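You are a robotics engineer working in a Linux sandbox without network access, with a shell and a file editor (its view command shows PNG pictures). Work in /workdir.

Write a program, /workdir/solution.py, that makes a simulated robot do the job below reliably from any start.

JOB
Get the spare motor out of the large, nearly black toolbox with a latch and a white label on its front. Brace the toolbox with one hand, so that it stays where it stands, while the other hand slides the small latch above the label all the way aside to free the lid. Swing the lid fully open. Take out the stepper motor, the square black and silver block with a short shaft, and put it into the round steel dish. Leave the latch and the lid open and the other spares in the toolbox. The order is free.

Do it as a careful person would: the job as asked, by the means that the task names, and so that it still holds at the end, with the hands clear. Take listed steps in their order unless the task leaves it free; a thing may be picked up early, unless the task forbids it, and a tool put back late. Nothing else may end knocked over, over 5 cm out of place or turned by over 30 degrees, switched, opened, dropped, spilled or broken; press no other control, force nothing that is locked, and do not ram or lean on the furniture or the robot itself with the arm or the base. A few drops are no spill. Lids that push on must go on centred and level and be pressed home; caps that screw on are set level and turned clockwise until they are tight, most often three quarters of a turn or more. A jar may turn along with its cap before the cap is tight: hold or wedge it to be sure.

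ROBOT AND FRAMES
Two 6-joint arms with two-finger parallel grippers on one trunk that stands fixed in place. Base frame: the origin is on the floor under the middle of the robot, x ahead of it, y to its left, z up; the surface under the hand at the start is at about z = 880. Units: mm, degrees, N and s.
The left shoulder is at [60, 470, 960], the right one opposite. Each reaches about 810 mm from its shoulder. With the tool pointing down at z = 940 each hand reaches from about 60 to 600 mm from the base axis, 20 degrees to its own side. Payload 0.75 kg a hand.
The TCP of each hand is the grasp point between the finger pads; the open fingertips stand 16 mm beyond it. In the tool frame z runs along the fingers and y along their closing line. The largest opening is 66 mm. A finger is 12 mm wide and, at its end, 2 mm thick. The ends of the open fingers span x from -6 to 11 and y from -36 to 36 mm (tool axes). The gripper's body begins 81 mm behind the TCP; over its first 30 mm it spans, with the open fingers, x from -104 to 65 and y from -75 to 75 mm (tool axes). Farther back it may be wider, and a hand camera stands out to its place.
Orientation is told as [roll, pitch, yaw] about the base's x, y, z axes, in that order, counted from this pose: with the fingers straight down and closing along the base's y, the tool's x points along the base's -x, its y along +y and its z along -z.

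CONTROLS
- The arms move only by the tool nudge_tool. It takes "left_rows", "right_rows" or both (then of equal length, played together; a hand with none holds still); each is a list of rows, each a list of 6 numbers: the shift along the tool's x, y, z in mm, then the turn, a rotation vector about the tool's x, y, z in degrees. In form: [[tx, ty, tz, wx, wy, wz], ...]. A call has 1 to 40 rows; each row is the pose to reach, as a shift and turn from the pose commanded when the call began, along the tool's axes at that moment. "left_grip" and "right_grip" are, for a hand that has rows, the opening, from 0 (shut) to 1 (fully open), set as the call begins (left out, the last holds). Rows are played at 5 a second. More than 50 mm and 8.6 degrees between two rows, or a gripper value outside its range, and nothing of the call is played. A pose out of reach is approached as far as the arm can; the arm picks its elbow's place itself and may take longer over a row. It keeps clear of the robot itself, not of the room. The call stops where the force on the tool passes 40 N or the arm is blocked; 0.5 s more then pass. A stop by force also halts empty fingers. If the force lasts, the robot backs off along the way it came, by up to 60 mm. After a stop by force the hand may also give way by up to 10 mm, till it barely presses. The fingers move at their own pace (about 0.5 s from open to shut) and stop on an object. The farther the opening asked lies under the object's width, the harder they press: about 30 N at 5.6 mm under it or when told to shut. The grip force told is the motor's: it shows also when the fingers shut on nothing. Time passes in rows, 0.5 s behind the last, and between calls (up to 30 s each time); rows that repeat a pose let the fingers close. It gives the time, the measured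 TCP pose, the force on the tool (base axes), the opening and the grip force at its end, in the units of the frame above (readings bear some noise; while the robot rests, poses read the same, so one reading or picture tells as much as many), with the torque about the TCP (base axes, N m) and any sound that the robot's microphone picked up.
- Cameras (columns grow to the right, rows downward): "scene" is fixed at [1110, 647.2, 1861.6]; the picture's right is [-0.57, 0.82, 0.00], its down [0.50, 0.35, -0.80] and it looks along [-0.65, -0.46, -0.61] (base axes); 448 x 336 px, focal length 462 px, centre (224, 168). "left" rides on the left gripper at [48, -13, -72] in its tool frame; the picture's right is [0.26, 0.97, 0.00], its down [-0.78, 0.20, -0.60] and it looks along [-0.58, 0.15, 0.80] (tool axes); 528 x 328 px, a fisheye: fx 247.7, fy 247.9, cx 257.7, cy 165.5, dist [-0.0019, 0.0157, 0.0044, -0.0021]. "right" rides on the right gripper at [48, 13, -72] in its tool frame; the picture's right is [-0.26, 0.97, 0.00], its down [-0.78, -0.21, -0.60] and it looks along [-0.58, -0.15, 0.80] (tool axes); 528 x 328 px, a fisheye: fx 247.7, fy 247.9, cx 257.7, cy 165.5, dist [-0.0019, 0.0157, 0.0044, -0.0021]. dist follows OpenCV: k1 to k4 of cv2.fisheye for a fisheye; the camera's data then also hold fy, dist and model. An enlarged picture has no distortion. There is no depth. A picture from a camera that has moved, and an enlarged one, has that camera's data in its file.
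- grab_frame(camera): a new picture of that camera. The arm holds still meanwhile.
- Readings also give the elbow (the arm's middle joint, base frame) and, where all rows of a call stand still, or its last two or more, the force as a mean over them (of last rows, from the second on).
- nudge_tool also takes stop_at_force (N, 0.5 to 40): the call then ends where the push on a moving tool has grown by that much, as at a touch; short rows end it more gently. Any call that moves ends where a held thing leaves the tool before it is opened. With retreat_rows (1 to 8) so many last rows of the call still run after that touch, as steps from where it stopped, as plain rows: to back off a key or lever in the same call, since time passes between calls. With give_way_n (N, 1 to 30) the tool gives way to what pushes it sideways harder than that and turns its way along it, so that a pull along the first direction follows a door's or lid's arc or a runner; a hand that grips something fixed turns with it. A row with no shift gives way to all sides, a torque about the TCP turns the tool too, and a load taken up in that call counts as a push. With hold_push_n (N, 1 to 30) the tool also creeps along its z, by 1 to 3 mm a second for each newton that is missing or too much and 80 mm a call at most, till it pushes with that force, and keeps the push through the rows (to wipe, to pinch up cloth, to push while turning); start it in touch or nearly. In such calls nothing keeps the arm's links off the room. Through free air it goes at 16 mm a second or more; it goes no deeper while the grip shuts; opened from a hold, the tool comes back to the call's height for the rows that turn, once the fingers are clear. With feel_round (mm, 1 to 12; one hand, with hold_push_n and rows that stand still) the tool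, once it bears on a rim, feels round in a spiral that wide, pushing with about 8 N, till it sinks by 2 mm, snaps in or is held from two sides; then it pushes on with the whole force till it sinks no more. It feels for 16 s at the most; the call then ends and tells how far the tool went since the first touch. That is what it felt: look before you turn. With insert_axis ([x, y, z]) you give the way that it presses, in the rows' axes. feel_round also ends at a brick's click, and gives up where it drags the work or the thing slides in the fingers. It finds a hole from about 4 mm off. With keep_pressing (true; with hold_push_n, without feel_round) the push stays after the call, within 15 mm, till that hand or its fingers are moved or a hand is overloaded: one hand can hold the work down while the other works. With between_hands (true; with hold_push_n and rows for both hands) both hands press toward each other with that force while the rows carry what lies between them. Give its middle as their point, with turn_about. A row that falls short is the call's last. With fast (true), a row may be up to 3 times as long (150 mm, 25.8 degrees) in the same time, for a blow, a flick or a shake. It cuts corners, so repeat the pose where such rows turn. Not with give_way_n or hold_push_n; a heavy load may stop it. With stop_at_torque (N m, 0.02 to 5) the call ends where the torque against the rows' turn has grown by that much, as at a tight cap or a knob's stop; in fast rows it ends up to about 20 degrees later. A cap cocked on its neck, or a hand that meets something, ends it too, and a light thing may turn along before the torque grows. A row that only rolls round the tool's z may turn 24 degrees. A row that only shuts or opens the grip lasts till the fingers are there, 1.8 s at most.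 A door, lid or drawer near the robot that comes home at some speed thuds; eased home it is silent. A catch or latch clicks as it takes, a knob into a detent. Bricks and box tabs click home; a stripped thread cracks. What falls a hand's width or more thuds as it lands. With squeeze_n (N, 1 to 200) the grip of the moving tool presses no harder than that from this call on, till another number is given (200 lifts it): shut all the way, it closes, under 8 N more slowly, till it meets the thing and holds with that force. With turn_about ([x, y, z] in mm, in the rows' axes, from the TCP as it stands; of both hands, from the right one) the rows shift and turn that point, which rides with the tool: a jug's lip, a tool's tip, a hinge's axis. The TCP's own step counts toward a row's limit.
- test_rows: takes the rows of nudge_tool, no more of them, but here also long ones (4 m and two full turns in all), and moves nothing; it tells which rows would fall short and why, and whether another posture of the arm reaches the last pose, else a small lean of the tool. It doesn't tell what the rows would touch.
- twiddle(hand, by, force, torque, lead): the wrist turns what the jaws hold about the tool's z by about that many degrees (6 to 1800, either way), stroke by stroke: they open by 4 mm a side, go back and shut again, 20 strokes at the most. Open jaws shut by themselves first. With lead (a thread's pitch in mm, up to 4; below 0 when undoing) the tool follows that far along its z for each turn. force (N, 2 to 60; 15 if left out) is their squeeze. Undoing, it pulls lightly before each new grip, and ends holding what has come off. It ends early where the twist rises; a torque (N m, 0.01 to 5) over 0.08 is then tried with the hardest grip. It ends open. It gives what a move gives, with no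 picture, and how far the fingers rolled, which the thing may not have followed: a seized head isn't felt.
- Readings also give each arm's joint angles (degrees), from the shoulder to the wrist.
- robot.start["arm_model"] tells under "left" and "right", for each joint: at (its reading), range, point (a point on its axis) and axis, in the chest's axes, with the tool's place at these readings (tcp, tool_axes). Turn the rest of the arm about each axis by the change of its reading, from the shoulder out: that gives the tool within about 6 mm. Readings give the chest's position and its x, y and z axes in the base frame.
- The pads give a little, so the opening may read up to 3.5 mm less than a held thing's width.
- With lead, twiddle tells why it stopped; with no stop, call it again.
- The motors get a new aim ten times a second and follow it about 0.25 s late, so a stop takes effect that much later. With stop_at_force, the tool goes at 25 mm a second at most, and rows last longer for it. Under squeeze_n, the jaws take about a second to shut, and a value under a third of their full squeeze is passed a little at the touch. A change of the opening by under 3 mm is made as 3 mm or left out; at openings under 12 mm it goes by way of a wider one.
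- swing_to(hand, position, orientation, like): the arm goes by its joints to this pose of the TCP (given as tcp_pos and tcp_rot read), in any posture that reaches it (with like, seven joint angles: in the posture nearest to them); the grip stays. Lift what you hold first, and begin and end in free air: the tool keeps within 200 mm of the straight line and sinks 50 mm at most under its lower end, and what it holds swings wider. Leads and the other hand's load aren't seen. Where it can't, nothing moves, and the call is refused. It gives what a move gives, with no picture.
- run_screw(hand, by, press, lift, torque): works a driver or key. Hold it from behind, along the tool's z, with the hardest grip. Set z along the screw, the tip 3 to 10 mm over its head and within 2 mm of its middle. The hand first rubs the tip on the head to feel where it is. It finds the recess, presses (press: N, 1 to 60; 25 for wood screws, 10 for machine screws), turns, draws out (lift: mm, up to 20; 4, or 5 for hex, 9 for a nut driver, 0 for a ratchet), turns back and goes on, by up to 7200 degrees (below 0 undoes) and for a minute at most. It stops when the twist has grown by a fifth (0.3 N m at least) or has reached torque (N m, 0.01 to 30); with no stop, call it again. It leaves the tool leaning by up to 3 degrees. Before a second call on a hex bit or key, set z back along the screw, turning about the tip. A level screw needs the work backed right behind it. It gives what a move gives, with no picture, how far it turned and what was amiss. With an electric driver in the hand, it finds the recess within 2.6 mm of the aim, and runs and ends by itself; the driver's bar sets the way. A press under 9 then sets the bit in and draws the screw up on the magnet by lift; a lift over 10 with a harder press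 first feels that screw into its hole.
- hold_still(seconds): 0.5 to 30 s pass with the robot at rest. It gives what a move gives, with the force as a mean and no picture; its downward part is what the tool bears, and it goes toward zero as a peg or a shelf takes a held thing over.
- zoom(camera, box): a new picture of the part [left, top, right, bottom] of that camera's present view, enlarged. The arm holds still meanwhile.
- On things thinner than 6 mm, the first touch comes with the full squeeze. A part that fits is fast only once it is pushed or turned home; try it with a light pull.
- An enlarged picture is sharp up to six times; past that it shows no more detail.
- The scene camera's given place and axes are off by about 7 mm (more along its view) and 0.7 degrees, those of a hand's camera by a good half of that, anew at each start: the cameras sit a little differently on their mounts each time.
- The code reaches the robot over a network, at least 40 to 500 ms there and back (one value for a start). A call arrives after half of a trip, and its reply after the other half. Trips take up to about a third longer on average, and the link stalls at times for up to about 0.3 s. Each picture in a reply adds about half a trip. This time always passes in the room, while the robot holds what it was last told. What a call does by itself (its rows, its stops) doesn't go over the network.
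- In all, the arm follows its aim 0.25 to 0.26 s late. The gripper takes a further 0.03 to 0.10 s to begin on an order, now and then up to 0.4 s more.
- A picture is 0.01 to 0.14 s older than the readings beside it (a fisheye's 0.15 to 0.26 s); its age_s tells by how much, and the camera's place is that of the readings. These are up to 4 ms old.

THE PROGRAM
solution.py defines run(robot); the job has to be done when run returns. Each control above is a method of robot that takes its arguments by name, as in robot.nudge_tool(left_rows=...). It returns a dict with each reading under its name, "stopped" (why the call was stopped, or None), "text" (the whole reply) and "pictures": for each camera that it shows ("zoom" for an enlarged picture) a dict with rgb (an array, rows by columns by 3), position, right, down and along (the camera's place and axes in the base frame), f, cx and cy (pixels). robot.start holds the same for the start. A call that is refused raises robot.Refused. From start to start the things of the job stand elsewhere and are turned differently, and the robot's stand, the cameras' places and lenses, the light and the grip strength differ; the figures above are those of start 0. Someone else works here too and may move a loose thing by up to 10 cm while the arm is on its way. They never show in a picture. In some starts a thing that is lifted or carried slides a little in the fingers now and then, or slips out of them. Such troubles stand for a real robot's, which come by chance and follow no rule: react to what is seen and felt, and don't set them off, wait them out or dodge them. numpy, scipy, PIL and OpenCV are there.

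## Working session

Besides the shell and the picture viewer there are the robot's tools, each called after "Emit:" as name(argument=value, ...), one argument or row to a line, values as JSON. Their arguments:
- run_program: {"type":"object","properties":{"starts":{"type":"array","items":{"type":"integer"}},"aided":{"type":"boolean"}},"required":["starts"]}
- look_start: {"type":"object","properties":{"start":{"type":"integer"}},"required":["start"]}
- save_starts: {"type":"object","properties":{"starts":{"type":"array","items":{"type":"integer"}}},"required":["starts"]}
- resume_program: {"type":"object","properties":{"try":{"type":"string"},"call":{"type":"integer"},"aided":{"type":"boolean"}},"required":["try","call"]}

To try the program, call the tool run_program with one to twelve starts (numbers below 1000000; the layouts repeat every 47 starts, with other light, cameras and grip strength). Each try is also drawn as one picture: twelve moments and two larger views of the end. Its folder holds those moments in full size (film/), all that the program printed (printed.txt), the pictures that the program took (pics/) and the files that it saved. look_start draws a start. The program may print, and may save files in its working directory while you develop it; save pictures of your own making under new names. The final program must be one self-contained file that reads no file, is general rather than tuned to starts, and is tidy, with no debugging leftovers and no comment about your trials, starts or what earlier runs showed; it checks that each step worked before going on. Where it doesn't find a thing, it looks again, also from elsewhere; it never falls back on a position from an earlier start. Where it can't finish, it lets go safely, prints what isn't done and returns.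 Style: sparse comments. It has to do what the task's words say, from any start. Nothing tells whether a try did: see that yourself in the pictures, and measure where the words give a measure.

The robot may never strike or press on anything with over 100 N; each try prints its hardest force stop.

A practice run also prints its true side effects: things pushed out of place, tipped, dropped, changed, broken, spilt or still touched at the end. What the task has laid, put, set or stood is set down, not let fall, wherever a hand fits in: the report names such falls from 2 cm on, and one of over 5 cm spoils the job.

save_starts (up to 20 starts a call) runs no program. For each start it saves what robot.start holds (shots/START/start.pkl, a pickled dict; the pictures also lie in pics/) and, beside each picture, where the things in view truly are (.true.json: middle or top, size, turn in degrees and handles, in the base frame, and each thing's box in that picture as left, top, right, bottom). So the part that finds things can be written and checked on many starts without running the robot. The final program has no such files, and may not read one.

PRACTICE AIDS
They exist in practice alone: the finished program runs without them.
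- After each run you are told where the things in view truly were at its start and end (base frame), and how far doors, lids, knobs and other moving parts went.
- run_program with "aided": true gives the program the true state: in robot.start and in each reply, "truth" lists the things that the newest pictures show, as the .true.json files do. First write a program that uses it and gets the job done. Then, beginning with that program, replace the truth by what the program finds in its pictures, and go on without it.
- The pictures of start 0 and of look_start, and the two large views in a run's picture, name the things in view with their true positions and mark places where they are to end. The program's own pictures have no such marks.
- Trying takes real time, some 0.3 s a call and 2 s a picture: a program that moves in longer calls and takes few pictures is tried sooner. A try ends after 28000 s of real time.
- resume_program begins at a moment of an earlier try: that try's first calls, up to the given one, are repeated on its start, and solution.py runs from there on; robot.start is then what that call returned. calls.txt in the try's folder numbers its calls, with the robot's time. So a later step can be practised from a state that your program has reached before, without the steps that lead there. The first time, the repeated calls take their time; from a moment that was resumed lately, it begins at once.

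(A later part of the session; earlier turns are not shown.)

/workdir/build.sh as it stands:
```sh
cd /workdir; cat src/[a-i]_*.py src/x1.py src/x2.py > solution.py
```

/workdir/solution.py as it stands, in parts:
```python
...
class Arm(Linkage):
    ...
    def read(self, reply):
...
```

```bash
cd /workdir && cat src/h_fetch.py src/i_main.py
```

```text
# ---------------------------------------------------------------- the motor's way to the dish

PINCH = np.array([2.5, 0, TIP_Z - 7])
SHAFT_GRIPS = ((1.0, 22.0, 12.0), (1.8, 16.0, 13.0), (3.0, 15.0, 15.5))  # cost, opening, height over the face
BODY_OPENING = 58.0


class Grasp:
    """A way to take the motor. The fingers close level but for the cant, which the motor will follow."""

    def __init__(self, hand, motor, opening, point, azimuth, dip, roll, cant=0):
        self.hand, self.opening, self.dip, self.roll = hand, opening, dip, roll
        R = aimed(azimuth, dip, roll)
        self.pose = placed(R @ turn(cant * X), PINCH, point)
        self.held = inv(placed(R, PINCH, point)) @ motor

    def set_downs(self, place):
        """(cost, pose) of ways to stand the motor at this place."""
        for aside, lean in itertools.product((0, -25, 25, -55, 55), (0, 8, -8, -15, -22)):
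            R = aimed(self.hand.bearing(place) + aside, self.dip + lean, self.roll)
            T = placed(R, apply(self.held, MOTOR_MIDDLE), place + (18 + 0.25 * abs(lean)) * Z)
            yield self.hand.effort([T, shifted(T, 30 * Z)]) + (lean / 9) ** 2 + (aside / 120) ** 2, T

    def raised(self, T, shift):
        T = shifted(T, shift)
        return self.hand.eased(T, apply(T @ self.held, MOTOR_MIDDLE))

    def way_back(self, T):
        back = shifted(T, -45 * T[:3, 2])
        return [back, self.hand.eased(shifted(back, 40 * Z), back[:3, 3])]


class Fetcher(Opener):
    def __init__(self, robot):
        super().__init__(robot)
        self.motor = self.grasp = self.trace = None
        self.laid, self.relays = False, 0

    def middle(self):
        return apply(self.motor, MOTOR_MIDDLE)

    def top(self):
        """The frame of the motor's upper side."""
        return pose(turn(yaw_of(self.motor) * Z), self.middle() + 18 * Z)

    def in_box(self):
        return bool(distances([self.middle()], [block(self.box, *BODY)])[0] < 0)

    def in_dish(self):
        return np.linalg.norm((self.middle() - self.dish[:3, 3])[:2]) < DISH_RADIUS - 18

    # ---- finding it

    def floor(self, places):
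        """The places, dropped onto the table or the floor of the toolbox or the dish."""
        places = np.array(places, float) * (1, 1, 0) + TABLE * Z
        boxed = distances(places + 44 * Z, [block(self.box, *BODY)]) < 0
        dished = np.linalg.norm(places - self.dish[:3, 3], axis=1) < DISH_RADIUS
        return places + (FLOOR * boxed + DISH_FLOOR * dished)[:, None] * Z

    def sight_motor(self, view, around, reach, fallen=False):
        """The motor near this place: in the stance it is known to have, else upright or, if it may have fallen,
        on a side or against the dish's wall."""
        places = near(pose(p=around), reach, 3)
        floors = self.floor(places[np.abs(distances(places + 44 * Z, [block(self.box, *BODY)]) + 1) > 12])
        known = [] if self.motor is None else [self.motor]
        if known and lying(self.motor):
            quality, motor = find_lying(view, floors, yaw_of(self.motor) + np.array([-8, 0, 8]), tilt_of(self.motor))
        else:
            quality, motor = find_standing(view, floors, known)
        if fallen:
            bright = np.median(view.at(view.against_wood[0], apply(motor, 0.7 * face_edges(5)[:, 0]), 0)) > -0.5
            dished = floors[floors[:, 2] == TABLE + DISH_FLOOR]
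            fits = [(quality * bright, motor)]
            for spots, tilt, doubt in ((floors, 90, 0.08), (dished, 65, 0.14), (dished, 35, 0.16)):
                if len(spots):
                    fit, on_side = find_lying(view, spots, range(0, 360, 15), tilt)
                    fits.append((fit - doubt, on_side))
            quality, motor = max(fits, key=lambda fit: fit[0])
        if DEBUG: print('  motor', round(quality, 2), round(tilt_of(motor)), apply(inv(self.box), motor[:3, 3]).round(1), round(wrap(yaw_of(motor) - yaw_of(self.box), 90)))
        boxed_as_known = known and self.in_box() and gap(motor, self.motor)[0] < 20  # part of its face may mirror a dark wall
        if quality < (0.45 if boxed_as_known else 0.6):
            raise Lost("the motor is not where it was")
        return motor

    def look_into_box(self, x):
        points = apply(self.box, grid(x + np.linspace(-54, 54, 5), np.linspace(-60, 64, 5), [40]))
        eyes = [((dx / 70) ** 2 + (y / 70) ** 2 + ((z - 290) / 100) ** 2, apply(self.box, (x + dx, y, z)))
                for dx, y, z in grid((-50, 0, 50), (-80, -40, 0), (250, 310))]
        hand, viewpoint = self.take_viewpoint(points, eyes)
        self.fix_on_outline(hand)
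        if hand.sees(hand.tool, points) < 5:
            self.go(hand, viewpoint)
        view = self.look(hand, points, 0.2)
        seen = self.sight_motor(view, apply(self.box, (x, 0, 0)), 85)
        rise = (TABLE + FLOOR + 36 - seen[2, 3]) * Z
        if abs(rise[2]) > 28:
            raise Lost("the motor is not in the toolbox")
        view.camera, seen = shifted(view.camera, rise), shifted(seen, rise)
        quality, box = fit_body(view, self.box, self.lid, seen[:3, 3])
        if DEBUG: print('  body', round(quality, 2), apply(inv(box), seen[:3, 3]).round(1))
        seen = self.box @ inv(box) @ seen if quality > 0.7 else seen
        self.motor = flat_pose(*seen[:2, 3], yaw_of(seen), TABLE + FLOOR + 36)

    def look_at_table(self, around, reach):
        points = near(pose(p=around), reach / 2, reach / 2) + 20 * Z
        eyes = [((x * x + y * y) / 120 ** 2, np.r_[around[:2], TABLE] + (x, y, 290)) for x, y in grid((-120, -60, 0), (-120, -60, 0, 60, 120))]
        hand, _ = self.take_viewpoint(points, eyes)
        if np.linalg.norm((around - self.dish[:3, 3])[:2]) < DISH_RADIUS + 30:
            self.fix_on_dish(hand)
        view = self.look(hand, points, 0.6)
        seen = self.sight_motor(view, around, reach, fallen=True)
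        middle, tilt = apply(seen, MOTOR_MIDDLE), tilt_of(seen) * lying(seen)
        self.motor = resting(view.on_level(view.project(middle), self.floor([middle])[0, 2] + middle_height(tilt)), yaw_of(seen), tilt)

    def seek(self):
        """Look for the motor where it was last, then in the toolbox and farther around."""
        if DEBUG: stage('seek')
        looks = [(self.look_into_box, x) for x in (-58, 55)]
        if self.trace is not None:
            outside = distances([np.r_[self.trace[:2], TABLE + 44]], [block(self.box, *BODY)])[0]
            looks = looks if outside < 100 else []
            looks.insert(2 * (outside < 0), (self.look_at_table, self.trace, 110))
            looks += [(self.look_at_table, self.trace + 130 * heading(a), 110) for a in range(0, 360, 72)]
        for look, *where in looks:
            try:
                return look(*where)
            except Stopped:
                raise
            except Failed:
                continue
        raise Lost("did not find the motor")

    # ---- planning

    def grasps(self, hand):
        """(cost, grasp) by the shaft or by the body. The ends of a lying motor are taken above its shaft."""
        straight, cants = hand.bearing(self.middle()), (0, -6, 6, -12, 12)
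        if lying(self.motor):
            ways = [(BODY_OPENING, self.middle() + (3 if a % 180 else 12) * Z, yaw_of(self.motor) + a, cant, 0 if a % 180 else 1.5)
                    for a, cant in itertools.product((90, 270) if leaning(self.motor) else range(0, 360, 90), cants)]
        else:
            ways = [(BODY_OPENING, self.middle(), yaw_of(self.motor) + a, 0, 0) for a in range(0, 360, 90)]
            ways += [(opening, apply(self.motor, height * Z), straight + aside, cant, cost)
                     for (cost, opening, height), aside, cant in itertools.product(SHAFT_GRIPS, range(-90, 91, 10), cants)]
        for dip, roll, (opening, point, azimuth, cant, cost) in itertools.product(range(90, 44, -5), (0, 180), ways):
            if opening != BODY_OPENING:  # leaning fingers reach farther, to have the shaft's top well between them
                point = point + min(0.13 * (90 - dip), 4.5) * heading(azimuth)
            yield cost + ((90 - dip) / 32) ** 2 + (cant / 9) ** 2, Grasp(hand, self.motor, opening, point, azimuth, dip, roll, cant)

    def over_motor(self, grasp, height, roll=0):
        """A pose for looking at the motor, with the fingertips about so far above it."""
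        distance, top, R = 88 + height / -grasp.pose[2, 2], self.top()[:3, 3], grasp.pose[:3, :3] @ turn(roll * Z)
        return grasp.hand.eased(placed(R, np.array([48 - 0.24 * distance, 0, distance - 72]), top), top)

    def plan_looks(self, grasp, things):
        """The cost, and two poses to look at the motor from: turned as for the grasp, or rolled where a wall would hide it."""
        hand, face = grasp.hand, apply(self.top(), face_edges(5)[:, 0])

        def further(poses):
            effort = hand.effort([*poses, grasp.pose])
            if effort == math.inf:
                return effort
            hidden = sum(weight * blocked((T @ hand.camera)[:3, 3], face, things, 1).mean() for T, weight in zip(poses, (0.3, 1)))
            return 0.3 * effort + 7 * hidden + tight(hand.room(poses, things, OPEN), 5, 18)

        rolls = (0, -45, 45, -85, 85) if self.in_box() else (0,)
        return least_costly([((roll / 60) ** 2, [self.over_motor(grasp, height, roll) for height in (125, 70)]) for roll in rolls], further)

    def pick_poses(self, grasp):
        """Two poses on the way to the grasp, and those of the lift."""
        T, inward = grasp.pose, np.zeros(3)
        if self.in_box():
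            inward = np.r_[0.3 * (apply(self.box, (math.copysign(58, apply(inv(self.box), self.middle())[0]), 0, 0)) - self.middle())[:2], 0]
        heights = (45, 80, 112) if self.in_box() else (45, 75) if self.in_dish() else (50,)
        return [self.over_motor(grasp, 70), shifted(T, -28 * T[:3, 2]), shifted(T, 16 * Z),
                *(grasp.raised(T, height * Z + inward) for height in heights)]

    def brink(self, point):
        """Cost of having the motor near the table's edge."""
        return (max(0.0, self.table_edge + 85 - point[0]) / 22) ** 2

    def dish_spots(self):
        return [(0, self.dish[:3, 3] + DISH_FLOOR * Z)]

    def handover(self, spot, things):
        """Cost for the left hand of taking the motor from this spot, with some reach to spare."""
        hand, options = self.left, []
        bearing = hand.bearing(spot)
        for dip, (aside, roll) in itertools.product(range(90, 44, -5), ((0, 0), (-30, 180), (30, 180))):
            T = placed(aimed(bearing + aside, dip, roll), PINCH, spot + 48 * Z)
            options.append((((90 - dip) / 32) ** 2 + 0.7 * hand.effort([shifted(T, 10 * heading(bearing) + 25 * Z)]), T))
        return least_costly(options, lambda T: tight(hand.room([T], things, SHAFT_GRIPS[0][1]), 14, 34))[0]

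    def bare_spots(self, grasp):
        """(cost, place) of bare spots on the table that both this grasp and the left hand reach, best first."""
        if self.spots is None:
            spots, things = grid(np.arange(self.table_edge + 45, 560, 20), np.arange(-200, 370, 20), [TABLE]), self.box_blocks() + self.around()
            patch = near(pose(), 55, 11) - TABLE * Z
            patches = np.maximum(spots[:, None] + patch, (self.table_edge + 20, -np.inf, 0))
            wood = np.max([view.at(view.woody, patches, 0) for view in self.views], 0).mean(1)
            costs = [tight(room, 42, 125) + 30 * (1 - share) + self.brink(spot)
                     for spot, share, room in zip(spots, wood, distances(spots + 20 * Z, things))]
            self.spots = [(cost + self.handover(spot, things), spot) for cost, spot in zip(costs, spots) if cost < 9]
        reach = 590 + 200 * math.cos(math.radians(grasp.dip - 22))
        spots = [(cost + (max(0.0, math.dist(spot, grasp.hand.shoulder) - reach + 130) / 45) ** 2, cost, spot) for cost, spot in self.spots]
        return [(cost, spot) for _, cost, spot in sorted(spots, key=lambda spot: spot[0]) if cost < 14]

    def put_options(self, grasp, places):
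        """The ways to stand the motor at these (cost, place) pairs, and how to reckon their further cost."""
        hand, things = grasp.hand, grown(self.box_blocks() + self.around(), 15)

        def further(T):
            back = grasp.way_back(T)
            if any(hand.posture(step) is None for step in back):
                return math.inf
            room = min(hand.room([T], things, grasp.opening, behind=55), 12 + hand.room(back, things, grasp.opening, behind=55))
            return tight(room, 3, 30) + 0.1 * hand.effort([T, *(grasp.raised(T, z * Z) for z in (50, 85))])

        return [(cost + more, T) for cost, place in places for more, T in grasp.set_downs(place)], further

    def plan_put(self, grasp, places):
        hand, (options, further) = grasp.hand, self.put_options(grasp, places)
        options = [(cost + (np.abs(hand.posture(T) - hand.q).max() / 170) ** 2, T) for cost, T in options if cost < math.inf]
        return self.cheapest(options, further, "to set the motor down")

    def plan_pick(self):
        """A grasp, and the poses to look from before it."""
        things = (grown(self.box_blocks(hollow=True), 12 * (not self.in_box())) + BACKDROP
                  + grown(self.dish_blocks(hollow=True), 12 * (not self.in_dish())))
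        onward = {}

        def way_on(grasp):
            hand, stance = grasp.hand, (grasp.hand, grasp.dip, grasp.roll, grasp.opening == BODY_OPENING)
            if stance not in onward:
                places = [(cost, spot + 20 * heading(hand.bearing(spot))) for cost, spot in self.dish_spots()]
                onward[stance] = least_costly(*self.put_options(grasp, places))[0]
                if hand is self.right and onward[stance] > 3:
                    relay = 2.5 + 3 * self.relays + least_costly(*self.put_options(grasp, self.bare_spots(grasp)[:25]))[0]
                    onward[stance] = min(onward[stance], relay)
            return onward[stance]

        def further(grasp):
            hand = grasp.hand
            cost = tight(hand.room([grasp.pose], things, grasp.opening), 1, 10)
            if cost == math.inf:
                return cost
            poses = self.pick_poses(grasp)
            if hand.effort(poses) == math.inf:
                return math.inf
            return (cost + 0.3 * hand.effort(poses) + gap(poses[0], grasp.pose)[1] / 12 + way_on(grasp)
                    + tight(hand.room(poses, things, grasp.opening), 1, 6) + self.plan_looks(grasp, things)[0])

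        options = [(cost + 0.5 * hand.effort([grasp.pose]), grasp) for hand in self.hands for cost, grasp in self.grasps(hand)]
        grasp = self.cheapest(options, further, "to take the motor")
        return grasp, self.plan_looks(grasp, things)[1]

    # ---- taking and carrying it

    def fix_on_motor(self, hand, reach):
        view = self.look(hand, apply(self.top(), corners((-reach, -reach, 0), (reach, reach, 0))), 0.3 + 0.2 * lying(self.motor))
        eye = view.camera[:3, 3]
        for low, high in WALLS:
            if blocked(eye, apply(self.top(), 1.4 * face_edges(3)[:, 0]), [block(self.box, low, high)], 1).any():
                view.hide(apply(self.box, corners(low, high)), 2 * view.scale(self.middle()))
        seen = self.sight_motor(view, self.middle(), reach)
        twist = wrap(yaw_of(self.motor) - yaw_of(seen), 90)
        if DEBUG: print('  shift', (self.motor - seen)[:3, 3].round(1), round(twist, 1))
        if abs(twist) > 10 or abs(seen[2, 3] - self.motor[2, 3]) > 0.45 * reach:
            raise Lost("the motor does not stand as it did")
        hand.locate(placed(turn(twist * Z), seen[:3, 3], self.motor[:3, 3]) @ hand.tool)

    def pick(self):
        try:
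            grasp, (far, close) = self.plan_pick()
        except NoWay:
            self.laid = self.in_dish()
            raise
        hand = grasp.hand
        if DEBUG: stage('pick'); print('pick', hand.name, grasp.opening, describe(grasp.pose[:3, :3]), round(hand.room([grasp.pose], self.box_blocks(True), grasp.opening), 1))
        above, before, *lift = self.pick_poses(grasp)
        self.park(hand.partner)
        self.go(hand, far)
        if self.in_box():
            with contextlib.suppress(Lost):
                self.fix_on_outline(hand)
        with contextlib.suppress(*[Lost] * self.in_box()):
            self.fix_on_motor(hand, 45)
        hand.settle(close, 2.5, 10)
        self.fix_on_motor(hand, 27)
        hand.grip(grasp.opening)
        if gap(close, above)[1] > 20:
            hand.move(above, pace=12)
        self.retreat = hand, [before, above]
        hand.settle(before, 1.2, 6)
        if grasp.opening != BODY_OPENING:
            with contextlib.suppress(Lost):
                self.fix_on_motor(hand, 14)
        hand.settle(blend(before, grasp.pose, 0.6), 1.2, 4)
        hand.move(grasp.pose, pace=3, load=0)
        if DEBUG: print('  at grasp', (hand.tool - grasp.pose)[:3, 3].round(1))
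        self.grasp, self.laid, hand.cargo = grasp, False, apply(grasp.held, MOTOR_HULL)
        hand.grip(0.0, 5)
        if DEBUG: print('  width', hand.width)
        self.check_hold()
        self.retreat = hand, lift
        hand.move(lift[0], pace=7, load=0)
        self.retreat = hand, lift[-1:]
        hand.move(*lift[1:], pace=12, load=0)
        self.retreat = None

    def check_hold(self):
        hand = self.grasp.hand
        if not (hand.width > 25 if self.grasp.opening == BODY_OPENING else 1 < hand.width < 10):
            raise Lost("the motor is not in the fingers")
        self.motor = hand.tool @ self.grasp.held
        self.trace = self.middle()

    def carry(self, goal):
        """Take the motor to a pose by the way on which a slip does least harm: low, and well in from the table's edge."""
        hand, middle = self.grasp.hand, apply(self.grasp.held, MOTOR_MIDDLE)
        things, first, last = self.obstacles(hand), hand.q, hand.posture(goal)
        start, end = apply(hand.tool, middle), apply(goal, middle)
        if last is None or math.dist(start, end) < 70:
            return self.go(hand, goal)
        least = min(14, hand.clearance(first, things), hand.clearance(last, things))

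        def posture_at(point):
            done, left = math.dist(start, point), math.dist(point, end)
            q = first + (last - first) * done / (done + left)
            T = hand.as_true(hand.fk(q))
            R = turn((hand.bearing(point) - hand.bearing(apply(T, middle))) * Z) @ T[:3, :3]
            return hand.ik(hand.as_read(placed(R, middle, point)), q)

        def toll(point):
            q = posture_at(point)
            cost = 1 + awkward(q) / 2 + self.brink(point) + ((point[2] - 18 - TABLE) / 70) ** 2
            return cost if cost == math.inf else cost + 3 * tight(hand.clearance(q, things), least, 45)

        way = cheapest_way(start, end, toll)
        count = 0 if way is None else int(max(1.5 * len(way), np.abs(last - first).max() / 4)) + 2
        path = [posture_at(point) for point in along_way(way, count)] if count else [None]
        if DEBUG: print('  carry', count, way is not None and way.round().astype(int).tolist())
        if any(q is None or hand.clearance(q, things) < 0.6 * least for q in path) or np.abs(np.diff(path, axis=0)).max() > 25:
            return self.go(hand, goal)
        hand.drive(path)

    def fix_on_dish(self, hand):
        view = self.look(hand, apply(self.dish, circle(DISH_RADIUS, DISH_HEIGHT, 8)[:, 0]), 0.45)
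        view.hide(apply(self.box, corners(BODY[0], LID[1])))
        quality, seen = find_dish(view, near(self.dish, 130, 6))
        if DEBUG: print('  dish', round(quality, 2), seen is not None and (seen - self.dish)[:3, 3].round())
        if quality < 0.35:
            raise Lost("the dish is not where it was")
        self.dish = flat_pose(*seen[:2, 3], 0)

    def set_down(self, target):
        hand = self.grasp.hand
        self.retreat = hand, [self.grasp.raised(target, 75 * Z)]
        hand.move(self.grasp.raised(target, 50 * Z), shifted(target, 28 * Z), pace=12, load=0)
        self.check_hold()
        self.laid = True
        if not hand.touch_down(target, 25) or hand.tool[2, 3] > target[2, 3] + 20:
            raise Lost("the motor does not come to rest where it should")
        if DEBUG: print('  down', (hand.tool - target)[:3, 3].round(1), hand.width)
        self.check_hold()
        hand.hold(hand.q)
        self.retreat = hand, self.grasp.way_back(hand.tool)
        self.let_go()
        self.withdraw()

    def let_go(self):
        hand, opening = self.grasp.hand, self.grasp.opening
        self.motor, self.grasp, hand.cargo = None, None, hand.cargo[:0]
        hand.grip(opening)

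    def put_at(self, target):
        hand = self.grasp.hand
        if DEBUG: print('put', describe(target[:3, :3]), target[:3, 3].round())
        self.carry(self.grasp.raised(target, 75 * Z))
        self.set_down(target)
        self.park(hand)

    def put_aside(self):
        self.relays += 1
        self.put_at(self.plan_put(self.grasp, self.bare_spots(self.grasp)[:120]))

    def put(self):
        """Stand the motor in the dish, or, where this hand cannot, on the table for the other one."""
        grasp, hand = self.grasp, self.grasp.hand
        if DEBUG: stage('put')
        self.check_hold()
        try:
            self.carry(grasp.raised(self.plan_put(grasp, self.dish_spots()), 85 * Z))
            self.check_hold()
            self.fix_on_dish(hand)
            target = self.plan_put(grasp, self.dish_spots())
        except NoWay:
            self.setbacks += 1
            self.put_aside()
        else:
            self.put_at(target)


# ---------------------------------------------------------------- the job

LID_ANGLES = [LID_OPEN, 80, 62, 44, 22, 0]
SETBACKS, STEPS = 10, 60


class Job(Fetcher):
    def __init__(self, robot):
        super().__init__(robot)
        self.surveyed = self.opened = False

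    def undone(self):
        states = {"the latch is not aside": self.unlatched, "the lid is not fully open": self.opened,
                  "the motor is not in the dish": self.laid and self.motor is not None and self.in_dish()}
        return [text for text, done in states.items() if not done]

    def take_stock(self):
        if DEBUG: stage('survey')
        for hand in self.hands:
            self.calibrate(hand)
        self.survey(LID_ANGLES if self.lid_tries else [0])
        self.unlatched &= self.lid > 0 or not self.lid_tries
        self.surveyed, self.opened = True, self.lid == LID_OPEN
        if DEBUG: check(self)

    def step(self):
        if self.grasp:
            self.put()
        elif not self.surveyed:
            self.take_stock()
        elif not self.unlatched:
            self.slide_latch()
        elif not self.opened:
            self.open_lid()
            self.take_stock()
            if not self.opened:
                raise Failed("the lid did not come fully open")
        elif self.motor is None:
            self.seek()
        else:
            self.pick()

    def recover(self):
        """Set the motor down if it is held, get clear of things, and forget what may have changed."""
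        self.surveyed = False
        if self.grasp:
            hand = self.grasp.hand
            hand.hold(hand.q)
            try:
                self.check_hold()
            except Lost:
                self.trace = apply(hand.tool @ self.grasp.held, MOTOR_MIDDLE)
                self.let_go()
        self.withdraw()
        if self.grasp:
            self.put_aside()
        self.motor = None
        for hand in self.hands:
            self.park(hand)

    def work(self):
        troubles = (Failed, self.robot.Refused)
        for _ in range(STEPS):
            if self.surveyed and not self.undone() or self.setbacks > SETBACKS:
                break
            try:
                self.step()
            except troubles as trouble:
                print("Setback:", trouble)
                self.setbacks += 1
                for _ in range(3):
                    with contextlib.suppress(*troubles):
                        self.recover()
                        break
        if self.grasp:
            with contextlib.suppress(*troubles):
                self.put_aside()
        for hand in self.hands:
            with contextlib.suppress(*troubles):
                self.park(hand)
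        print("Not done: " + "; ".join(self.undone()) if self.undone() else "Done: the toolbox is open and the motor is in the dish.")


def run(robot):
    Job(robot).work()
```

```bash
cd /workdir && sh build.sh && python -c "import ast;ast.parse(open('solution.py').read())" && cp -r src src_bak8
```

```text
(no output)
```

Emit:
run_program(
  starts=[377,413,406,405,414,400,421,419,378,401],
  aided=true,
)

```text
start 377: the program ran to its end; ended at 310 s after 179 calls; force stops 2, the hardest at 40 N; side effects: none; picture: runs/044_start377/film.png
truly, at the start (base frame, mm): spares case middle [512.0, -112.0, 924.0], turned 0.0 degrees; spares case latch middle [512.0, -183.0, 965.0], slid to 0.0 (shut 0.0, open 26.0); spares case lid middle [512.0, -110.0, 977.0], turned to -0.0 degrees (shut 0.0, open 96.0); steel parts dish middle [473.0, 213.0, 901.0], turned -2.0 degrees; glass wash jar middle [540.0, 470.0, 925.0], turned -90.0 degrees; wire brush middle [540.0, 690.0, 900.0], turned -87.0 degrees; frame corner middle [607.0, 300.0, 889.0], turned -90.0 degrees; empty spool middle [655.0, 535.0, 903.0], turned -82.0 degrees
truly, at the end (base frame, mm): spares case middle [513.0, -106.0, 924.0], turned 2.0 degrees; spares case latch middle [542.0, -176.0, 965.0], slid to 26.0 (shut 0.0, open 26.0); spares case lid middle [509.0, -20.0, 1034.0], turned to 96.0 degrees (shut 0.0, open 96.0); stepper motor middle [482.0, 210.0, 923.0], turned -148.0 degrees; steel parts dish middle [473.0, 213.0, 901.0], turned -2.0 degrees; glass wash jar middle [540.0, 470.0, 925.0], turned -90.0 degrees; wire brush middle [540.0, 690.0, 900.0], turned -87.0 degrees; frame corner middle [607.0, 300.0, 889.0], turned -90.0 degrees;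 empty spool middle [655.0, 535.0, 903.0], turned -82.0 degrees
truly, parts that move: spares case latch slides from 0 (shut) to 26 (open) mm: 0 at the start, 0 to 26 on the way, 26 at the end; spares case lid turns from 0 (shut) to 96 (open) degrees: -0 at the start, -0 to 96 on the way, 96 at the end; frame corner screw turns from 0 (shut) to 1440 (open) degrees: 0 at the start, 0 to 0 on the way, 0 at the end; printer door turns from 0 (shut) to 100 (open) degrees: 57.1 at the start, 57.1 to 57.1 on the way, 57.1 at the end; printer menu dial turns from 0 (shut) to 240 (open) degrees: 0 at the start, 0 to 0 on the way, 0 at the end; printer start key slides from 0 (shut) to 2 (open) mm: -0 at the start, -0 to -0 on the way, -0 at the end; side camera turns from -40 (shut) to 40 (open) degrees: -0 at the start, -0 to -0 on the way, -0 at the end; filament dryer dial turns from 0 (shut) to 180 (open) degrees: 0 at the start, 0 to 0 on the way, 0 at the end
Done: the toolbox is open and the motor is in the dish.

start 413: the program ran to its end; ended at 210 s after 124 calls; force stops 0; side effects: none; picture: runs/044_start413/film.png
truly, at the start (base frame, mm): spares case middle [445.0, -52.0, 924.0], turned -53.0 degrees; spares case latch middle [389.0, -95.0, 965.0], slid to 0.0 (shut 0.0, open 26.0); spares case lid middle [447.0, -51.0, 977.0], turned to -0.0 degrees (shut 0.0, open 96.0); steel parts dish middle [427.0, 349.0, 901.0], turned -13.0 degrees; glass wash jar middle [540.0, 520.0, 925.0], turned -90.0 degrees; wire brush middle [540.0, 740.0, 900.0], turned -87.0 degrees
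truly, at the end (base frame, mm): spares case middle [448.0, -46.0, 924.0], turned -54.0 degrees; spares case latch middle [406.0, -109.0, 965.0], slid to 26.0 (shut 0.0, open 26.0); spares case lid middle [518.0, 5.0, 1034.0], turned to 96.0 degrees (shut 0.0, open 96.0); stepper motor middle [427.0, 349.0, 923.0], turned -19.0 degrees; steel parts dish middle [427.0, 349.0, 901.0], turned -13.0 degrees; glass wash jar middle [540.0, 520.0, 925.0], turned -90.0 degrees; wire brush middle [540.0, 740.0, 900.0], turned -87.0 degrees; frame corner screw middle [640.0, 372.0, 902.0], turned to -0.0 degrees (shut 0.0, open 1440.0)
truly, parts that move: spares case latch slides from 0 (shut) to 26 (open) mm: 0 at the start, 0 to 26 on the way, 26 at the end; spares case lid turns from 0 (shut) to 96 (open) degrees: -0 at the start, -0 to 96 on the way, 96 at the end; frame corner screw turns from 0 (shut) to 1440 (open) degrees: -0 at the start, -0 to -0 on the way, -0 at the end; printer door turns from 0 (shut) to 100 (open) degrees: 57.1 at the start, 57.1 to 57.1 on the way, 57.1 at the end; filament dryer dial turns from 0 (shut) to 180 (open) degrees: 0 at the start, 0 to 0 on the way, 0 at the end; filament dryer lid turns from 0 (shut) to 105 (open) degrees: -0 at the start, -0 to -0 on the way, -0 at the end
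Done: the toolbox is open and the motor is in the dish.

start 406: the program ran to its end; ended at 300 s after 136 calls; force stops 0; side effects: none; picture: runs/044_start406/film.png
truly, at the start (base frame, mm): spares case middle [369.0, -143.0, 924.0], turned -95.0 degrees; spares case latch middle [299.0, -137.0, 965.0], slid to 0.0 (shut 0.0, open 26.0); spares case lid middle [372.0, -143.0, 977.0], turned to -0.0 degrees (shut 0.0, open 96.0); steel parts dish middle [434.0, 95.0, 901.0], turned 31.0 degrees; glass wash jar middle [590.0, 520.0, 925.0], turned -90.0 degrees
truly, at the end (base frame, mm): spares case middle [371.0, -147.0, 924.0], turned -93.0 degrees; spares case latch middle [299.0, -169.0, 965.0], slid to 26.0 (shut 0.0, open 26.0); spares case lid middle [457.0, -152.0, 1034.0], turned to 96.0 degrees (shut 0.0, open 96.0); stepper motor middle [445.0, 96.0, 923.0], turned -150.0 degrees; steel parts dish middle [434.0, 95.0, 901.0], turned 31.0 degrees; glass wash jar middle [590.0, 520.0, 925.0], turned -90.0 degrees; frame corner screw middle [570.0, 245.0, 902.0], turned to 0.0 degrees (shut 0.0, open 1440.0); small blower housing middle [352.0, -115.0, 888.0], turned -101.0 degrees; frame corner middle [601.0, 223.0, 889.0], turned -90.0 degrees
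truly, parts that move: spares case latch slides from 0 (shut) to 26 (open) mm: 0 at the start, 0 to 26 on the way, 26 at the end; spares case lid turns from 0 (shut) to 96 (open) degrees: -0 at the start, -0 to 96 on the way, 96 at the end; frame corner screw turns from 0 (shut) to 1440 (open) degrees: 0 at the start, 0 to 0 on the way, 0 at the end
Done: the toolbox is open and the motor is in the dish.

start 405: the program ran to its end; ended at 288 s after 162 calls; force stops 0; side effects: none; picture: runs/044_start405/film.png
truly, at the start (base frame, mm): spares case middle [433.0, -102.0, 924.0], turned -58.0 degrees; spares case latch middle [373.0, -140.0, 965.0], slid to 0.0 (shut 0.0, open 26.0); spares case lid middle [435.0, -101.0, 977.0], turned to -0.0 degrees (shut 0.0, open 96.0); steel parts dish middle [372.0, 242.0, 901.0], turned 93.0 degrees; frame corner middle [466.0, 400.0, 889.0], turned -90.0 degrees; glass wash jar middle [540.0, 570.0, 925.0], turned -90.0 degrees
truly, at the end (base frame, mm): spares case middle [437.0, -98.0, 924.0], turned -59.0 degrees; spares case latch middle [390.0, -158.0, 965.0], slid to 26.0 (shut 0.0, open 26.0); spares case lid middle [510.0, -54.0, 1034.0], turned to 96.0 degrees (shut 0.0, open 96.0); stepper motor middle [372.0, 239.0, 923.0], turned -130.0 degrees; steel parts dish middle [372.0, 242.0, 901.0], turned 93.0 degrees; frame corner screw middle [435.0, 422.0, 902.0], turned to 0.0 degrees (shut 0.0, open 1440.0); frame corner middle [466.0, 400.0, 889.0], turned -90.0 degrees; glass wash jar middle [540.0, 570.0, 925.0], turned -90.0 degrees
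truly, parts that move: spares case latch slides from 0 (shut) to 26 (open) mm: 0 at the start, 0 to 26 on the way, 26 at the end; spares case lid turns from 0 (shut) to 96 (open) degrees: -0 at the start, -0 to 96 on the way, 96 at the end; frame corner screw turns from 0 (shut) to 1440 (open) degrees: 0 at the start, 0 to 0 on the way, 0 at the end; printer door turns from 0 (shut) to 100 (open) degrees: 57.1 at the start, 57.1 to 57.1 on the way, 57.1 at the end; filament dryer dial turns from 0 (shut) to 180 (open) degrees: 0 at the start, 0 to 0 on the way, 0 at the end
Done: the toolbox is open and the motor is in the dish.

start 414: the program ran to its end; ended at 274 s after 159 calls; force stops 0; side effects: none; picture: runs/044_start414/film.png
truly, at the start (base frame, mm): spares case middle [561.0, 20.0, 924.0], turned 30.0 degrees; spares case latch middle [597.0, -41.0, 965.0], slid to 0.0 (shut 0.0, open 26.0); spares case lid middle [560.0, 22.0, 977.0], turned to -0.0 degrees (shut 0.0, open 96.0); steel parts dish middle [298.0, 104.0, 901.0], turned -8.0 degrees; glass wash jar middle [540.0, 470.0, 925.0], turned -90.0 degrees; frame corner middle [506.0, 300.0, 889.0], turned -90.0 degrees; wire brush middle [540.0, 690.0, 900.0], turned -87.0 degrees; empty spool middle [655.0, 535.0, 903.0], turned -82.0 degrees
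truly, at the end (base frame, mm): spares case middle [563.0, 22.0, 924.0], turned 32.0 degrees; spares case latch middle [623.0, -25.0, 965.0], slid to 26.0 (shut 0.0, open 26.0); spares case lid middle [518.0, 94.0, 1034.0], turned to 96.0 degrees (shut 0.0, open 96.0); stepper motor middle [301.0, 102.0, 923.0], turned 68.0 degrees; steel parts dish middle [298.0, 104.0, 901.0], turned -8.0 degrees; glass wash jar middle [540.0, 470.0, 925.0], turned -90.0 degrees; frame corner screw middle [475.0, 322.0, 902.0], turned to 0.0 degrees (shut 0.0, open 1440.0); frame corner middle [506.0, 300.0, 889.0], turned -90.0 degrees; wire brush middle [540.0, 690.0, 900.0], turned -87.0 degrees; empty spool middle [655.0, 535.0, 903.0], turned -82.0 degrees
truly, parts that move: spares case latch slides from 0 (shut) to 26 (open) mm: 0 at the start, 0 to 26 on the way, 26 at the end; spares case lid turns from 0 (shut) to 96 (open) degrees: -0 at the start, -0 to 96 on the way, 96 at the end; frame corner screw turns from 0 (shut) to 1440 (open) degrees: 0 at the start, 0 to 0 on the way, 0 at the end; printer menu dial turns from 0 (shut) to 240 (open) degrees: 0 at the start, 0 to 0 on the way, 0 at the end; left belt tension knob turns from 0 (shut) to 180 (open) degrees: 180 at the start, 180 to 180 on the way, 180 at the end; printer door turns from 0 (shut) to 100 (open) degrees: 57.1 at the start, 57.1 to 57.1 on the way, 57.1 at the end; side camera turns from -40 (shut) to 40 (open) degrees: -0 at the start, -0 to -0 on the way, -0 at the end; filament dryer dial turns from 0 (shut) to 180 (open) degrees: 0 at the start, 0 to 0 on the way, 0 at the end
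Done: the toolbox is open and the motor is in the dish.

start 400: the program ran to its end; ended at 300 s after 164 calls; force stops 0; side effects: none; picture: runs/044_start400/film.png
truly, at the start (base frame, mm): spares case middle [409.0, -138.0, 924.0], turned -136.0 degrees; spares case latch middle [359.0, -87.0, 965.0], slid to 0.0 (shut 0.0, open 26.0); spares case lid middle [410.0, -140.0, 977.0], turned to -0.0 degrees (shut 0.0, open 96.0); steel parts dish middle [404.0, 358.0, 901.0], turned -14.0 degrees; glass wash jar middle [590.0, 570.0, 925.0], turned -90.0 degrees; frame corner middle [601.0, 335.0, 889.0], turned -90.0 degrees
truly, at the end (base frame, mm): spares case middle [408.0, -139.0, 924.0], turned -136.0 degrees; spares case latch middle [340.0, -105.0, 965.0], slid to 26.0 (shut 0.0, open 26.0); spares case lid middle [468.0, -200.0, 1034.0], turned to 96.0 degrees (shut 0.0, open 96.0); stepper motor middle [411.0, 364.0, 923.0], turned -19.0 degrees; steel parts dish middle [404.0, 358.0, 901.0], turned -14.0 degrees; frame corner screw middle [570.0, 357.0, 902.0], turned to -0.0 degrees (shut 0.0, open 1440.0); glass wash jar middle [590.0, 570.0, 925.0], turned -90.0 degrees; frame corner middle [601.0, 335.0, 889.0], turned -90.0 degrees
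truly, parts that move: spares case latch slides from 0 (shut) to 26 (open) mm: 0 at the start, 0 to 26 on the way, 26 at the end; spares case lid turns from 0 (shut) to 96 (open) degrees: -0 at the start, -0 to 96 on the way, 96 at the end; frame corner screw turns from 0 (shut) to 1440 (open) degrees: -0 at the start, -0 to -0 on the way, -0 at the end; printer door turns from 0 (shut) to 100 (open) degrees: 57.1 at the start, 57.1 to 57.1 on the way, 57.1 at the end; printer menu dial turns from 0 (shut) to 240 (open) degrees: 0 at the start, 0 to 0 on the way, 0 at the end; filament dryer dial turns from 0 (shut) to 180 (open) degrees: 0 at the start, 0 to 0 on the way, 0 at the end; top bench drawer unit drawer slides from 0 (shut) to 455 (open) mm: 0 at the start, 0 to 0 on the way, 0 at the end
Done: the toolbox is open and the motor is in the dish.

start 421: the program ran to its end; ended at 724 s after 329 calls; force stops 0; side effects: none; picture: runs/044_start421/film.png
truly, at the start (base frame, mm): spares case middle [406.0, -31.0, 924.0], turned 5.0 degrees; spares case latch middle [412.0, -102.0, 965.0], slid to 0.0 (shut 0.0, open 26.0); spares case lid middle [405.0, -29.0, 977.0], turned to -0.0 degrees (shut 0.0, open 96.0); steel parts dish middle [317.0, 326.0, 901.0], turned -175.0 degrees; glass wash jar middle [540.0, 470.0, 925.0], turned -90.0 degrees; frame corner middle [480.0, 300.0, 889.0], turned -90.0 degrees; wire brush middle [540.0, 690.0, 900.0], turned -87.0 degrees; empty spool middle [655.0, 535.0, 903.0], turned -82.0 degrees
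truly, at the end (base frame, mm): spares case middle [413.0, -28.0, 924.0], turned 8.0 degrees; spares case latch middle [448.0, -95.0, 965.0], slid to 26.0 (shut 0.0, open 26.0); spares case lid middle [401.0, 57.0, 1034.0], turned to 96.0 degrees (shut 0.0, open 96.0); stepper motor middle [281.0, -167.0, 909.0], turned 69.0 degrees; steel parts dish middle [317.0, 326.0, 901.0], turned -175.0 degrees; glass wash jar middle [540.0, 470.0, 925.0], turned -90.0 degrees; frame corner middle [480.0, 300.0, 889.0], turned -90.0 degrees; wire brush middle [540.0, 690.0, 900.0], turned -87.0 degrees; empty spool middle [655.0, 535.0, 903.0], turned -82.0 degrees
truly, parts that move: spares case latch slides from 0 (shut) to 26 (open) mm: 0 at the start, 0 to 26 on the way, 26 at the end; spares case lid turns from 0 (shut) to 96 (open) degrees: -0 at the start, -0 to 96 on the way, 96 at the end; frame corner screw turns from 0 (shut) to 1440 (open) degrees: 0 at the start, 0 to 0 on the way, 0 at the end; printer door turns from 0 (shut) to 100 (open) degrees: 57.1 at the start, 57.1 to 57.1 on the way, 57.1 at the end; printer menu dial turns from 0 (shut) to 240 (open) degrees: 0 at the start, 0 to 0 on the way, 0 at the end; left belt tension knob turns from 0 (shut) to 180 (open) degrees: 180 at the start, 180 to 180 on the way, 180 at the end
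Setback: the motor is not in the fingers|Setback: the motor is not in the fingers|Setback: the motor is not in the fingers|Setback: stopped in row 4 (right hand): the held thing left |Setback: stopped in row 2 (right hand): the held thing left |Not done: the motor is not in the dish

start 419: the program ran to its end; ended at 226 s after 93 calls; force stops 0; side effects: none; picture: runs/044_start419/film.png
truly, at the start (base frame, mm): spares case middle [569.0, -219.0, 924.0], turned 24.0 degrees; spares case latch middle [599.0, -283.0, 965.0], slid to 0.0 (shut 0.0, open 26.0); spares case lid middle [568.0, -216.0, 977.0], turned to -0.0 degrees (shut 0.0, open 96.0); steel parts dish middle [412.0, 52.0, 901.0], turned 74.0 degrees; glass wash jar middle [540.0, 520.0, 925.0], turned -90.0 degrees; frame corner middle [551.0, 228.0, 889.0], turned -90.0 degrees; wire brush middle [540.0, 740.0, 900.0], turned -87.0 degrees
truly, at the end (base frame, mm): spares case middle [569.0, -219.0, 924.0], turned 24.0 degrees; spares case latch middle [599.0, -283.0, 965.0], slid to 0.0 (shut 0.0, open 26.0); spares case lid middle [568.0, -216.0, 977.0], turned to -0.0 degrees (shut 0.0, open 96.0); steel parts dish middle [412.0, 52.0, 901.0], turned 74.0 degrees; glass wash jar middle [540.0, 520.0, 925.0], turned -90.0 degrees; frame corner middle [551.0, 228.0, 889.0], turned -90.0 degrees; wire brush middle [540.0, 740.0, 900.0], turned -87.0 degrees
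truly, parts that move: spares case latch slides from 0 (shut) to 26 (open) mm: 0 at the start, 0 to 0 on the way, 0 at the end; spares case lid turns from 0 (shut) to 96 (open) degrees: -0 at the start, -0 to -0 on the way, -0 at the end; frame corner screw turns from 0 (shut) to 1440 (open) degrees: -0 at the start, -0 to -0 on the way, -0 at the end; side camera turns from -40 (shut) to 40 (open) degrees: -0 at the start, -0 to -0 on the way, -0 at the end; printer door turns from 0 (shut) to 100 (open) degrees: 57.1 at the start, 57.1 to 57.1 on the way, 57.1 at the end; printer menu dial turns from 0 (shut) to 240 (open) degrees: 0 at the start, 0 to 0 on the way, 0 at the end; bit case lid turns from 0 (shut) to 110 (open) degrees: -0 at the start, -0 to -0 on the way, -0 at the end
Setback: found no way to the latch with the toolbox braced|Setback: found no way to the latch with the toolbox braced|Setback: found no way to the latch with the toolbox braced|Setback: found no way to the latch with the toolbox braced|Setback: found no way to the latch with the toolbox braced|Setback: found no way to the latch with the toolbox braced|Setback: found no way to the latch with the toolbox braced|Not done: the latch is not aside; the lid is not fully open; the motor is not in the dish

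start 378: the program ran to its end; ended at 425 s after 213 calls; force stops 0; side effects: none; picture: runs/044_start378/film.png
truly, at the start (base frame, mm): spares case middle [439.0, -57.0, 924.0], turned 19.0 degrees; spares case latch middle [462.0, -124.0, 965.0], slid to 0.0 (shut 0.0, open 26.0); spares case lid middle [438.0, -55.0, 977.0], turned to -0.0 degrees (shut 0.0, open 96.0); steel parts dish middle [288.0, 200.0, 901.0], turned -92.0 degrees; frame corner middle [440.0, 300.0, 889.0], turned -90.0 degrees; glass wash jar middle [540.0, 470.0, 925.0], turned -90.0 degrees; wire brush middle [540.0, 690.0, 900.0], turned -87.0 degrees; empty spool middle [655.0, 535.0, 903.0], turned -82.0 degrees
truly, at the end (base frame, mm): spares case middle [439.0, -55.0, 924.0], turned 18.0 degrees; spares case latch middle [486.0, -114.0, 965.0], slid to 26.0 (shut 0.0, open 26.0); spares case lid middle [412.0, 27.0, 1034.0], turned to 96.0 degrees (shut 0.0, open 96.0); stepper motor middle [282.0, 200.0, 923.0], turned 18.0 degrees; steel parts dish middle [288.0, 200.0, 901.0], turned -92.0 degrees; frame corner screw middle [409.0, 322.0, 902.0], turned to -0.0 degrees (shut 0.0, open 1440.0); frame corner middle [440.0, 300.0, 889.0], turned -90.0 degrees; glass wash jar middle [540.0, 470.0, 925.0], turned -90.0 degrees; wire brush middle [540.0, 690.0, 900.0], turned -87.0 degrees; empty spool middle [655.0, 535.0, 903.0], turned -82.0 degrees
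truly, parts that move: spares case latch slides from 0 (shut) to 26 (open) mm: 0 at the start, 0 to 26 on the way, 26 at the end; spares case lid turns from 0 (shut) to 96 (open) degrees: -0 at the start, -0 to 96 on the way, 96 at the end; frame corner screw turns from 0 (shut) to 1440 (open) degrees: -0 at the start, -0 to -0 on the way, -0 at the end; printer door turns from 0 (shut) to 100 (open) degrees: 57.1 at the start, 57.1 to 57.1 on the way, 57.1 at the end; printer menu dial turns from 0 (shut) to 240 (open) degrees: 0 at the start, 0 to 0 on the way, 0 at the end; left belt tension knob turns from 0 (shut) to 180 (open) degrees: 180 at the start, 180 to 180 on the way, 180 at the end; side camera turns from -40 (shut) to 40 (open) degrees: -0 at the start, -0 to -0 on the way, -0 at the end; filament dryer dial turns from 0 (shut) to 180 (open) degrees: 0 at the start, 0 to 0 on the way, 0 at the end
Setback: did not find the motor|Setback: the motor does not stand as it did|Done: the toolbox is open and the motor is in the dish.

start 401: the program ran to its end; ended at 329 s after 160 calls; force stops 0; side effects: none; picture: runs/044_start401/film.png
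truly, at the start (base frame, mm): spares case middle [441.0, -85.0, 924.0], turned 10.0 degrees; spares case latch middle [453.0, -155.0, 965.0], slid to 0.0 (shut 0.0, open 26.0); spares case lid middle [440.0, -82.0, 977.0], turned to -0.0 degrees (shut 0.0, open 96.0); steel parts dish middle [340.0, 123.0, 901.0], turned -9.0 degrees; glass wash jar middle [540.0, 570.0, 925.0], turned -90.0 degrees; frame corner middle [551.0, 247.0, 889.0], turned -90.0 degrees
truly, at the end (base frame, mm): spares case middle [441.0, -85.0, 924.0], turned 10.0 degrees; spares case latch middle [479.0, -150.0, 965.0], slid to 26.0 (shut 0.0, open 26.0); spares case lid middle [425.0, 0.0, 1034.0], turned to 96.0 degrees (shut 0.0, open 96.0); stepper motor middle [331.0, 120.0, 923.0], turned 34.0 degrees; steel parts dish middle [340.0, 123.0, 901.0], turned -9.0 degrees; glass wash jar middle [540.0, 570.0, 925.0], turned -90.0 degrees; frame corner middle [551.0, 247.0, 889.0], turned -90.0 degrees
truly, parts that move: spares case latch slides from 0 (shut) to 26 (open) mm: 0 at the start, 0 to 26 on the way, 26 at the end; spares case lid turns from 0 (shut) to 96 (open) degrees: -0 at the start, -0 to 96 on the way, 96 at the end; frame corner screw turns from 0 (shut) to 1440 (open) degrees: -0 at the start, -0 to -0 on the way, -0 at the end; printer door turns from 0 (shut) to 100 (open) degrees: 57.1 at the start, 57.1 to 57.1 on the way, 57.1 at the end; printer menu dial turns from 0 (shut) to 240 (open) degrees: 0 at the start, 0 to 0 on the way, 0 at the end; side camera turns from -40 (shut) to 40 (open) degrees: -0 at the start, -0 to -0 on the way, -0 at the end
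Done: the toolbox is open and the motor is in the dish.
```

```bash
cd /workdir && grep -v "latch \|anchor\|sight\|   bear" runs/044_start421/out.txt | cut -c1-170 | head -220
```

```text
== survey
calib right [4.7 1.9 0.4] [1. 1.]
calib left [-1.6 -2.2  2.6] [0.92 1.  ]
  label 0.8 2 lid 0
  dish right 0.78 [319. 302. 858.]
  dish left 0.48 [323. 330. 879.]
SURVEY box [417. -27.] 7 dish [319. 302.] lid 0
== latch
  outline 0.64
  brace [-75.  36. -90.] [ 50 -32 105]
  offset 0.5 T 0 0 0 L0.0
== latched
  offset 26.25 T 7 0 4 L26.0
== latched
plan to the lid's lip 0.7
== lid
lid right (90, 20, 90) -60
   lid end [-58.6 -43.   90.6]
== survey
  label 0.8 2 lid 96.0
  dish right 0.67 [318. 302. 858.]
  dish left 0.54 [324. 330. 877.]
  dish right 0.59 [743. 369. 896.]
  dish left 0.6 [328. 335. 880.]
  dish right 0.78 [324. 302. 860.]
  dish left 0.72 [324. 328. 886.]
SURVEY box [423. -24.] 9 dish [323. 317.] lid 96.0
== seek
plan to get a view 2.8
  outline 0.68
  motor 0.98 0 [-83.9 -22.9  39.9] 6
  body 0.74 [-83.1 -21.9  39. ]
plan to take the motor 15.1
== pick
pick right 22.0 (-45, 82, -50) 9.0
  outline 0.47
  motor 0.98 0 [-83.  -22.3  44.5] 5
  shift [-0.1  0.4 -5.5] 0.5
  motor 0.98 0 [-83.2 -21.7  37.6] 6
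  shift [ 0.2 -0.1  1.4] -0.0
  motor 0.74 0 [-84.1 -21.9  38.8] 6
  shift [1.  0.2 0.2] -0.4
  at grasp [0.1 1.1 1.1]
  width 4.5
== put
plan to set the motor down inf
plan to set the motor down 10.4
put (53, 77, 0) [ 293. -162.  939.]
  carry 16 [[350, -54, 1012], [350, -84, 1042], [350, -114, 1042], [350, -144, 1042], [350, -174, 1012], [295, -160, 975]]
  down [ 3.   4.3 -4.8] 4.2
== seek
plan to get a view 1.4
  motor 0.98 1 [-145.5 -112.8   32.4] -43
plan to take the motor 4.8
== pick
pick left 22.0 (-29, 45, 180) 26.6
  motor 0.95 1 [-157.7 -118.9   39.2] -44
  shift [ 9.4  7.  -3.2] 0.7
  motor 0.91 1 [-150.5 -112.6   38.1] -43
  shift [ 3.3 -0.5 -2.1] 0.4
  motor 0.13 0 [-152.4 -124.1   34.7] -42
  at grasp [1.6 1.4 4.3]
  width 0.0
Setback: the motor is not in the fingers
== survey
  label 0.8 2 lid 96.0
  dish right 0.67 [319. 304. 857.]
  dish left 0.5 [324. 330. 876.]
  dish right 0.62 [743.  86. 894.]
  dish left 0.63 [328. 335. 879.]
  dish right 0.79 [324. 302. 860.]
  dish left 0.75 [324. 328. 887.]
SURVEY box [424. -24.] 10 dish [324. 317.] lid 96.0
== seek
plan to get a view 1.5
  motor 0.98 1 [-140.3 -190.8   30.4] -41
plan to take the motor 14.5
== pick
pick right 22.0 (113, 45, 180) 40.4
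  motor 0.98 1 [-150.7 -177.8   35.8] -41
  shift [  9.7 -11.1   0.2] -0.4
  motor 0.98 1 [-140.9 -188.3   34.1] -41
  shift [-1.7 -2.4  1.9] -0.3
  motor 0.9 0 [-139.7 -191.3   36.3] -41
  shift [-3.4  0.4 -0.3] 0.1
  at grasp [ 0.1  0.2 -0.1]
  width 0.7
Setback: the motor is not in the fingers
== survey
  label 1.0 2 lid 96.0
  dish right 0.65 [747.  94. 885.]
  dish left 0.72 [329. 337. 870.]
SURVEY box [424. -26.] 9 dish [329. 337.] lid 96.0
== seek
plan to get a view 1.2
  motor 0.98 1 [-138.2 -198.    32.8] -43
plan to take the motor 12.9
== pick
pick right 22.0 (81, 45, 180) 40.4
  motor 0.98 1 [-147.1 -180.6   29.4] -43
  shift [ 10.  -16.    6.6] -0.8
  motor 0.98 1 [-136.7 -197.3   37.2] -43
  shift [-2.8 -1.1 -1.2] -0.4
  motor 0.86 0 [-137.4 -198.9   38.2] -43
  shift [-2.4  0.6 -2.2] -0.2
  at grasp [-0.7 -1.5 -0.3]
  width 0.7
Setback: the motor is not in the fingers
== survey
  label 1.0 2 lid 96.0
  dish right 0.56 [746.  94. 885.]
  dish left 0.74 [329. 336. 870.]
SURVEY box [423. -28.] 9 dish [329. 336.] lid 96.0
== seek
plan to get a view 1.8
  motor 0.98 1 [-139.9 -207.9   32.3] 32
plan to take the motor 13.0
== pick
pick right 22.0 (90, 45, 180) 40.4
  motor 0.98 1 [-149.2 -191.4   31.6] 33
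  shift [ 10.  -15.1   4.4] -0.9
  motor 0.98 1 [-138.9 -206.9   36.1] 33
  shift [-2.5 -1.3 -0.1] -0.4
  motor 0.89 0 [-139.8 -209.4   37.9] 32
  shift [-2.   1.3 -1.9] -0.2
  at grasp [1.7 0.1 1.4]
  width 3.8
REPLY right stopped in row 4 (right hand): the held thing left the tool; the commanded pose is now the measured one None 0.0 [ 2.3 -1.1  1.6]
Setback: stopped in row 4 (right hand): the held thing left the tool; the commanded pose is now the measured one
== survey
  label 1.0 2 lid 96.0
  dish right 0.62 [749.  95. 884.]
  dish left 0.78 [329. 336. 870.]
SURVEY box [424. -26.] 9 dish [329. 336.] lid 96.0
== seek
plan to get a view 1.9
  motor 0.98 0 [-142.3 -203.4   32. ] -45
plan to take the motor 13.3
== pick
pick right 22.0 (89, 45, -174) 39.5
  motor 0.98 1 [-151.7 -189.3   31.9] -44
  shift [ 10.8 -11.6   4.1] -0.9
  motor 0.98 1 [-140.6 -201.5   35.8] -44
  shift [-2.1 -1.3  0.2] -0.3
  motor 0.89 0 [-140.7 -204.1   38.1] -45
  shift [-2.5  1.2 -2.1] -0.2
  at grasp [-0.4 -0.2 -0.2]
  width 1.8
REPLY right stopped in row 2 (right hand): the held thing left the tool; the commanded pose is now the measured one None 0.0 [-3.4 -0.5  0.2]
Setback: stopped in row 2 (right hand): the held thing left the tool; the commanded pose is now the measured one
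== survey
  label 0.6 2 lid 96.0
  dish right 0.74 [319. 301. 858.]
  dish left 0.51 [324. 330. 870.]
SURVEY box [421. -23.] 10 dish [319. 301.] lid 96.0
== seek
plan to get a view 1.5
  motor 0.98 1 [-142.3 -214.6   32.5] -43
plan to take the motor 13.6
== pick
pick right 22.0 (-20, 45, 180) 40.4
  motor 0.98 2 [-131.1 -214.6   42.2] -44
  shift [-12.6  -2.   -6.2] 1.5
  motor 0.98 2 [-144.8 -212.1   34.4] -42
  shift [ 1.4 -2.2  1.6] -0.2
  motor 0.85 1 [-145.5 -212.6   34.9] -42
  shift [ 2.  -1.5  1.1] -0.5
  at grasp [ 0.  -0.7  0.8]
  width 2.4
== put
plan to set the motor down inf
plan to set the motor down 8.5
put (-2, 45, 180) [ 279. -180.  933.]
  carry 9 [[314, -259, 946], [314, -229, 946], [314, -199, 946], [314, -169, 946], [282, -180, 973]]
  down [ 1.6  2.  -0.9] 2.4
Not done: the motor is not in the dish
```

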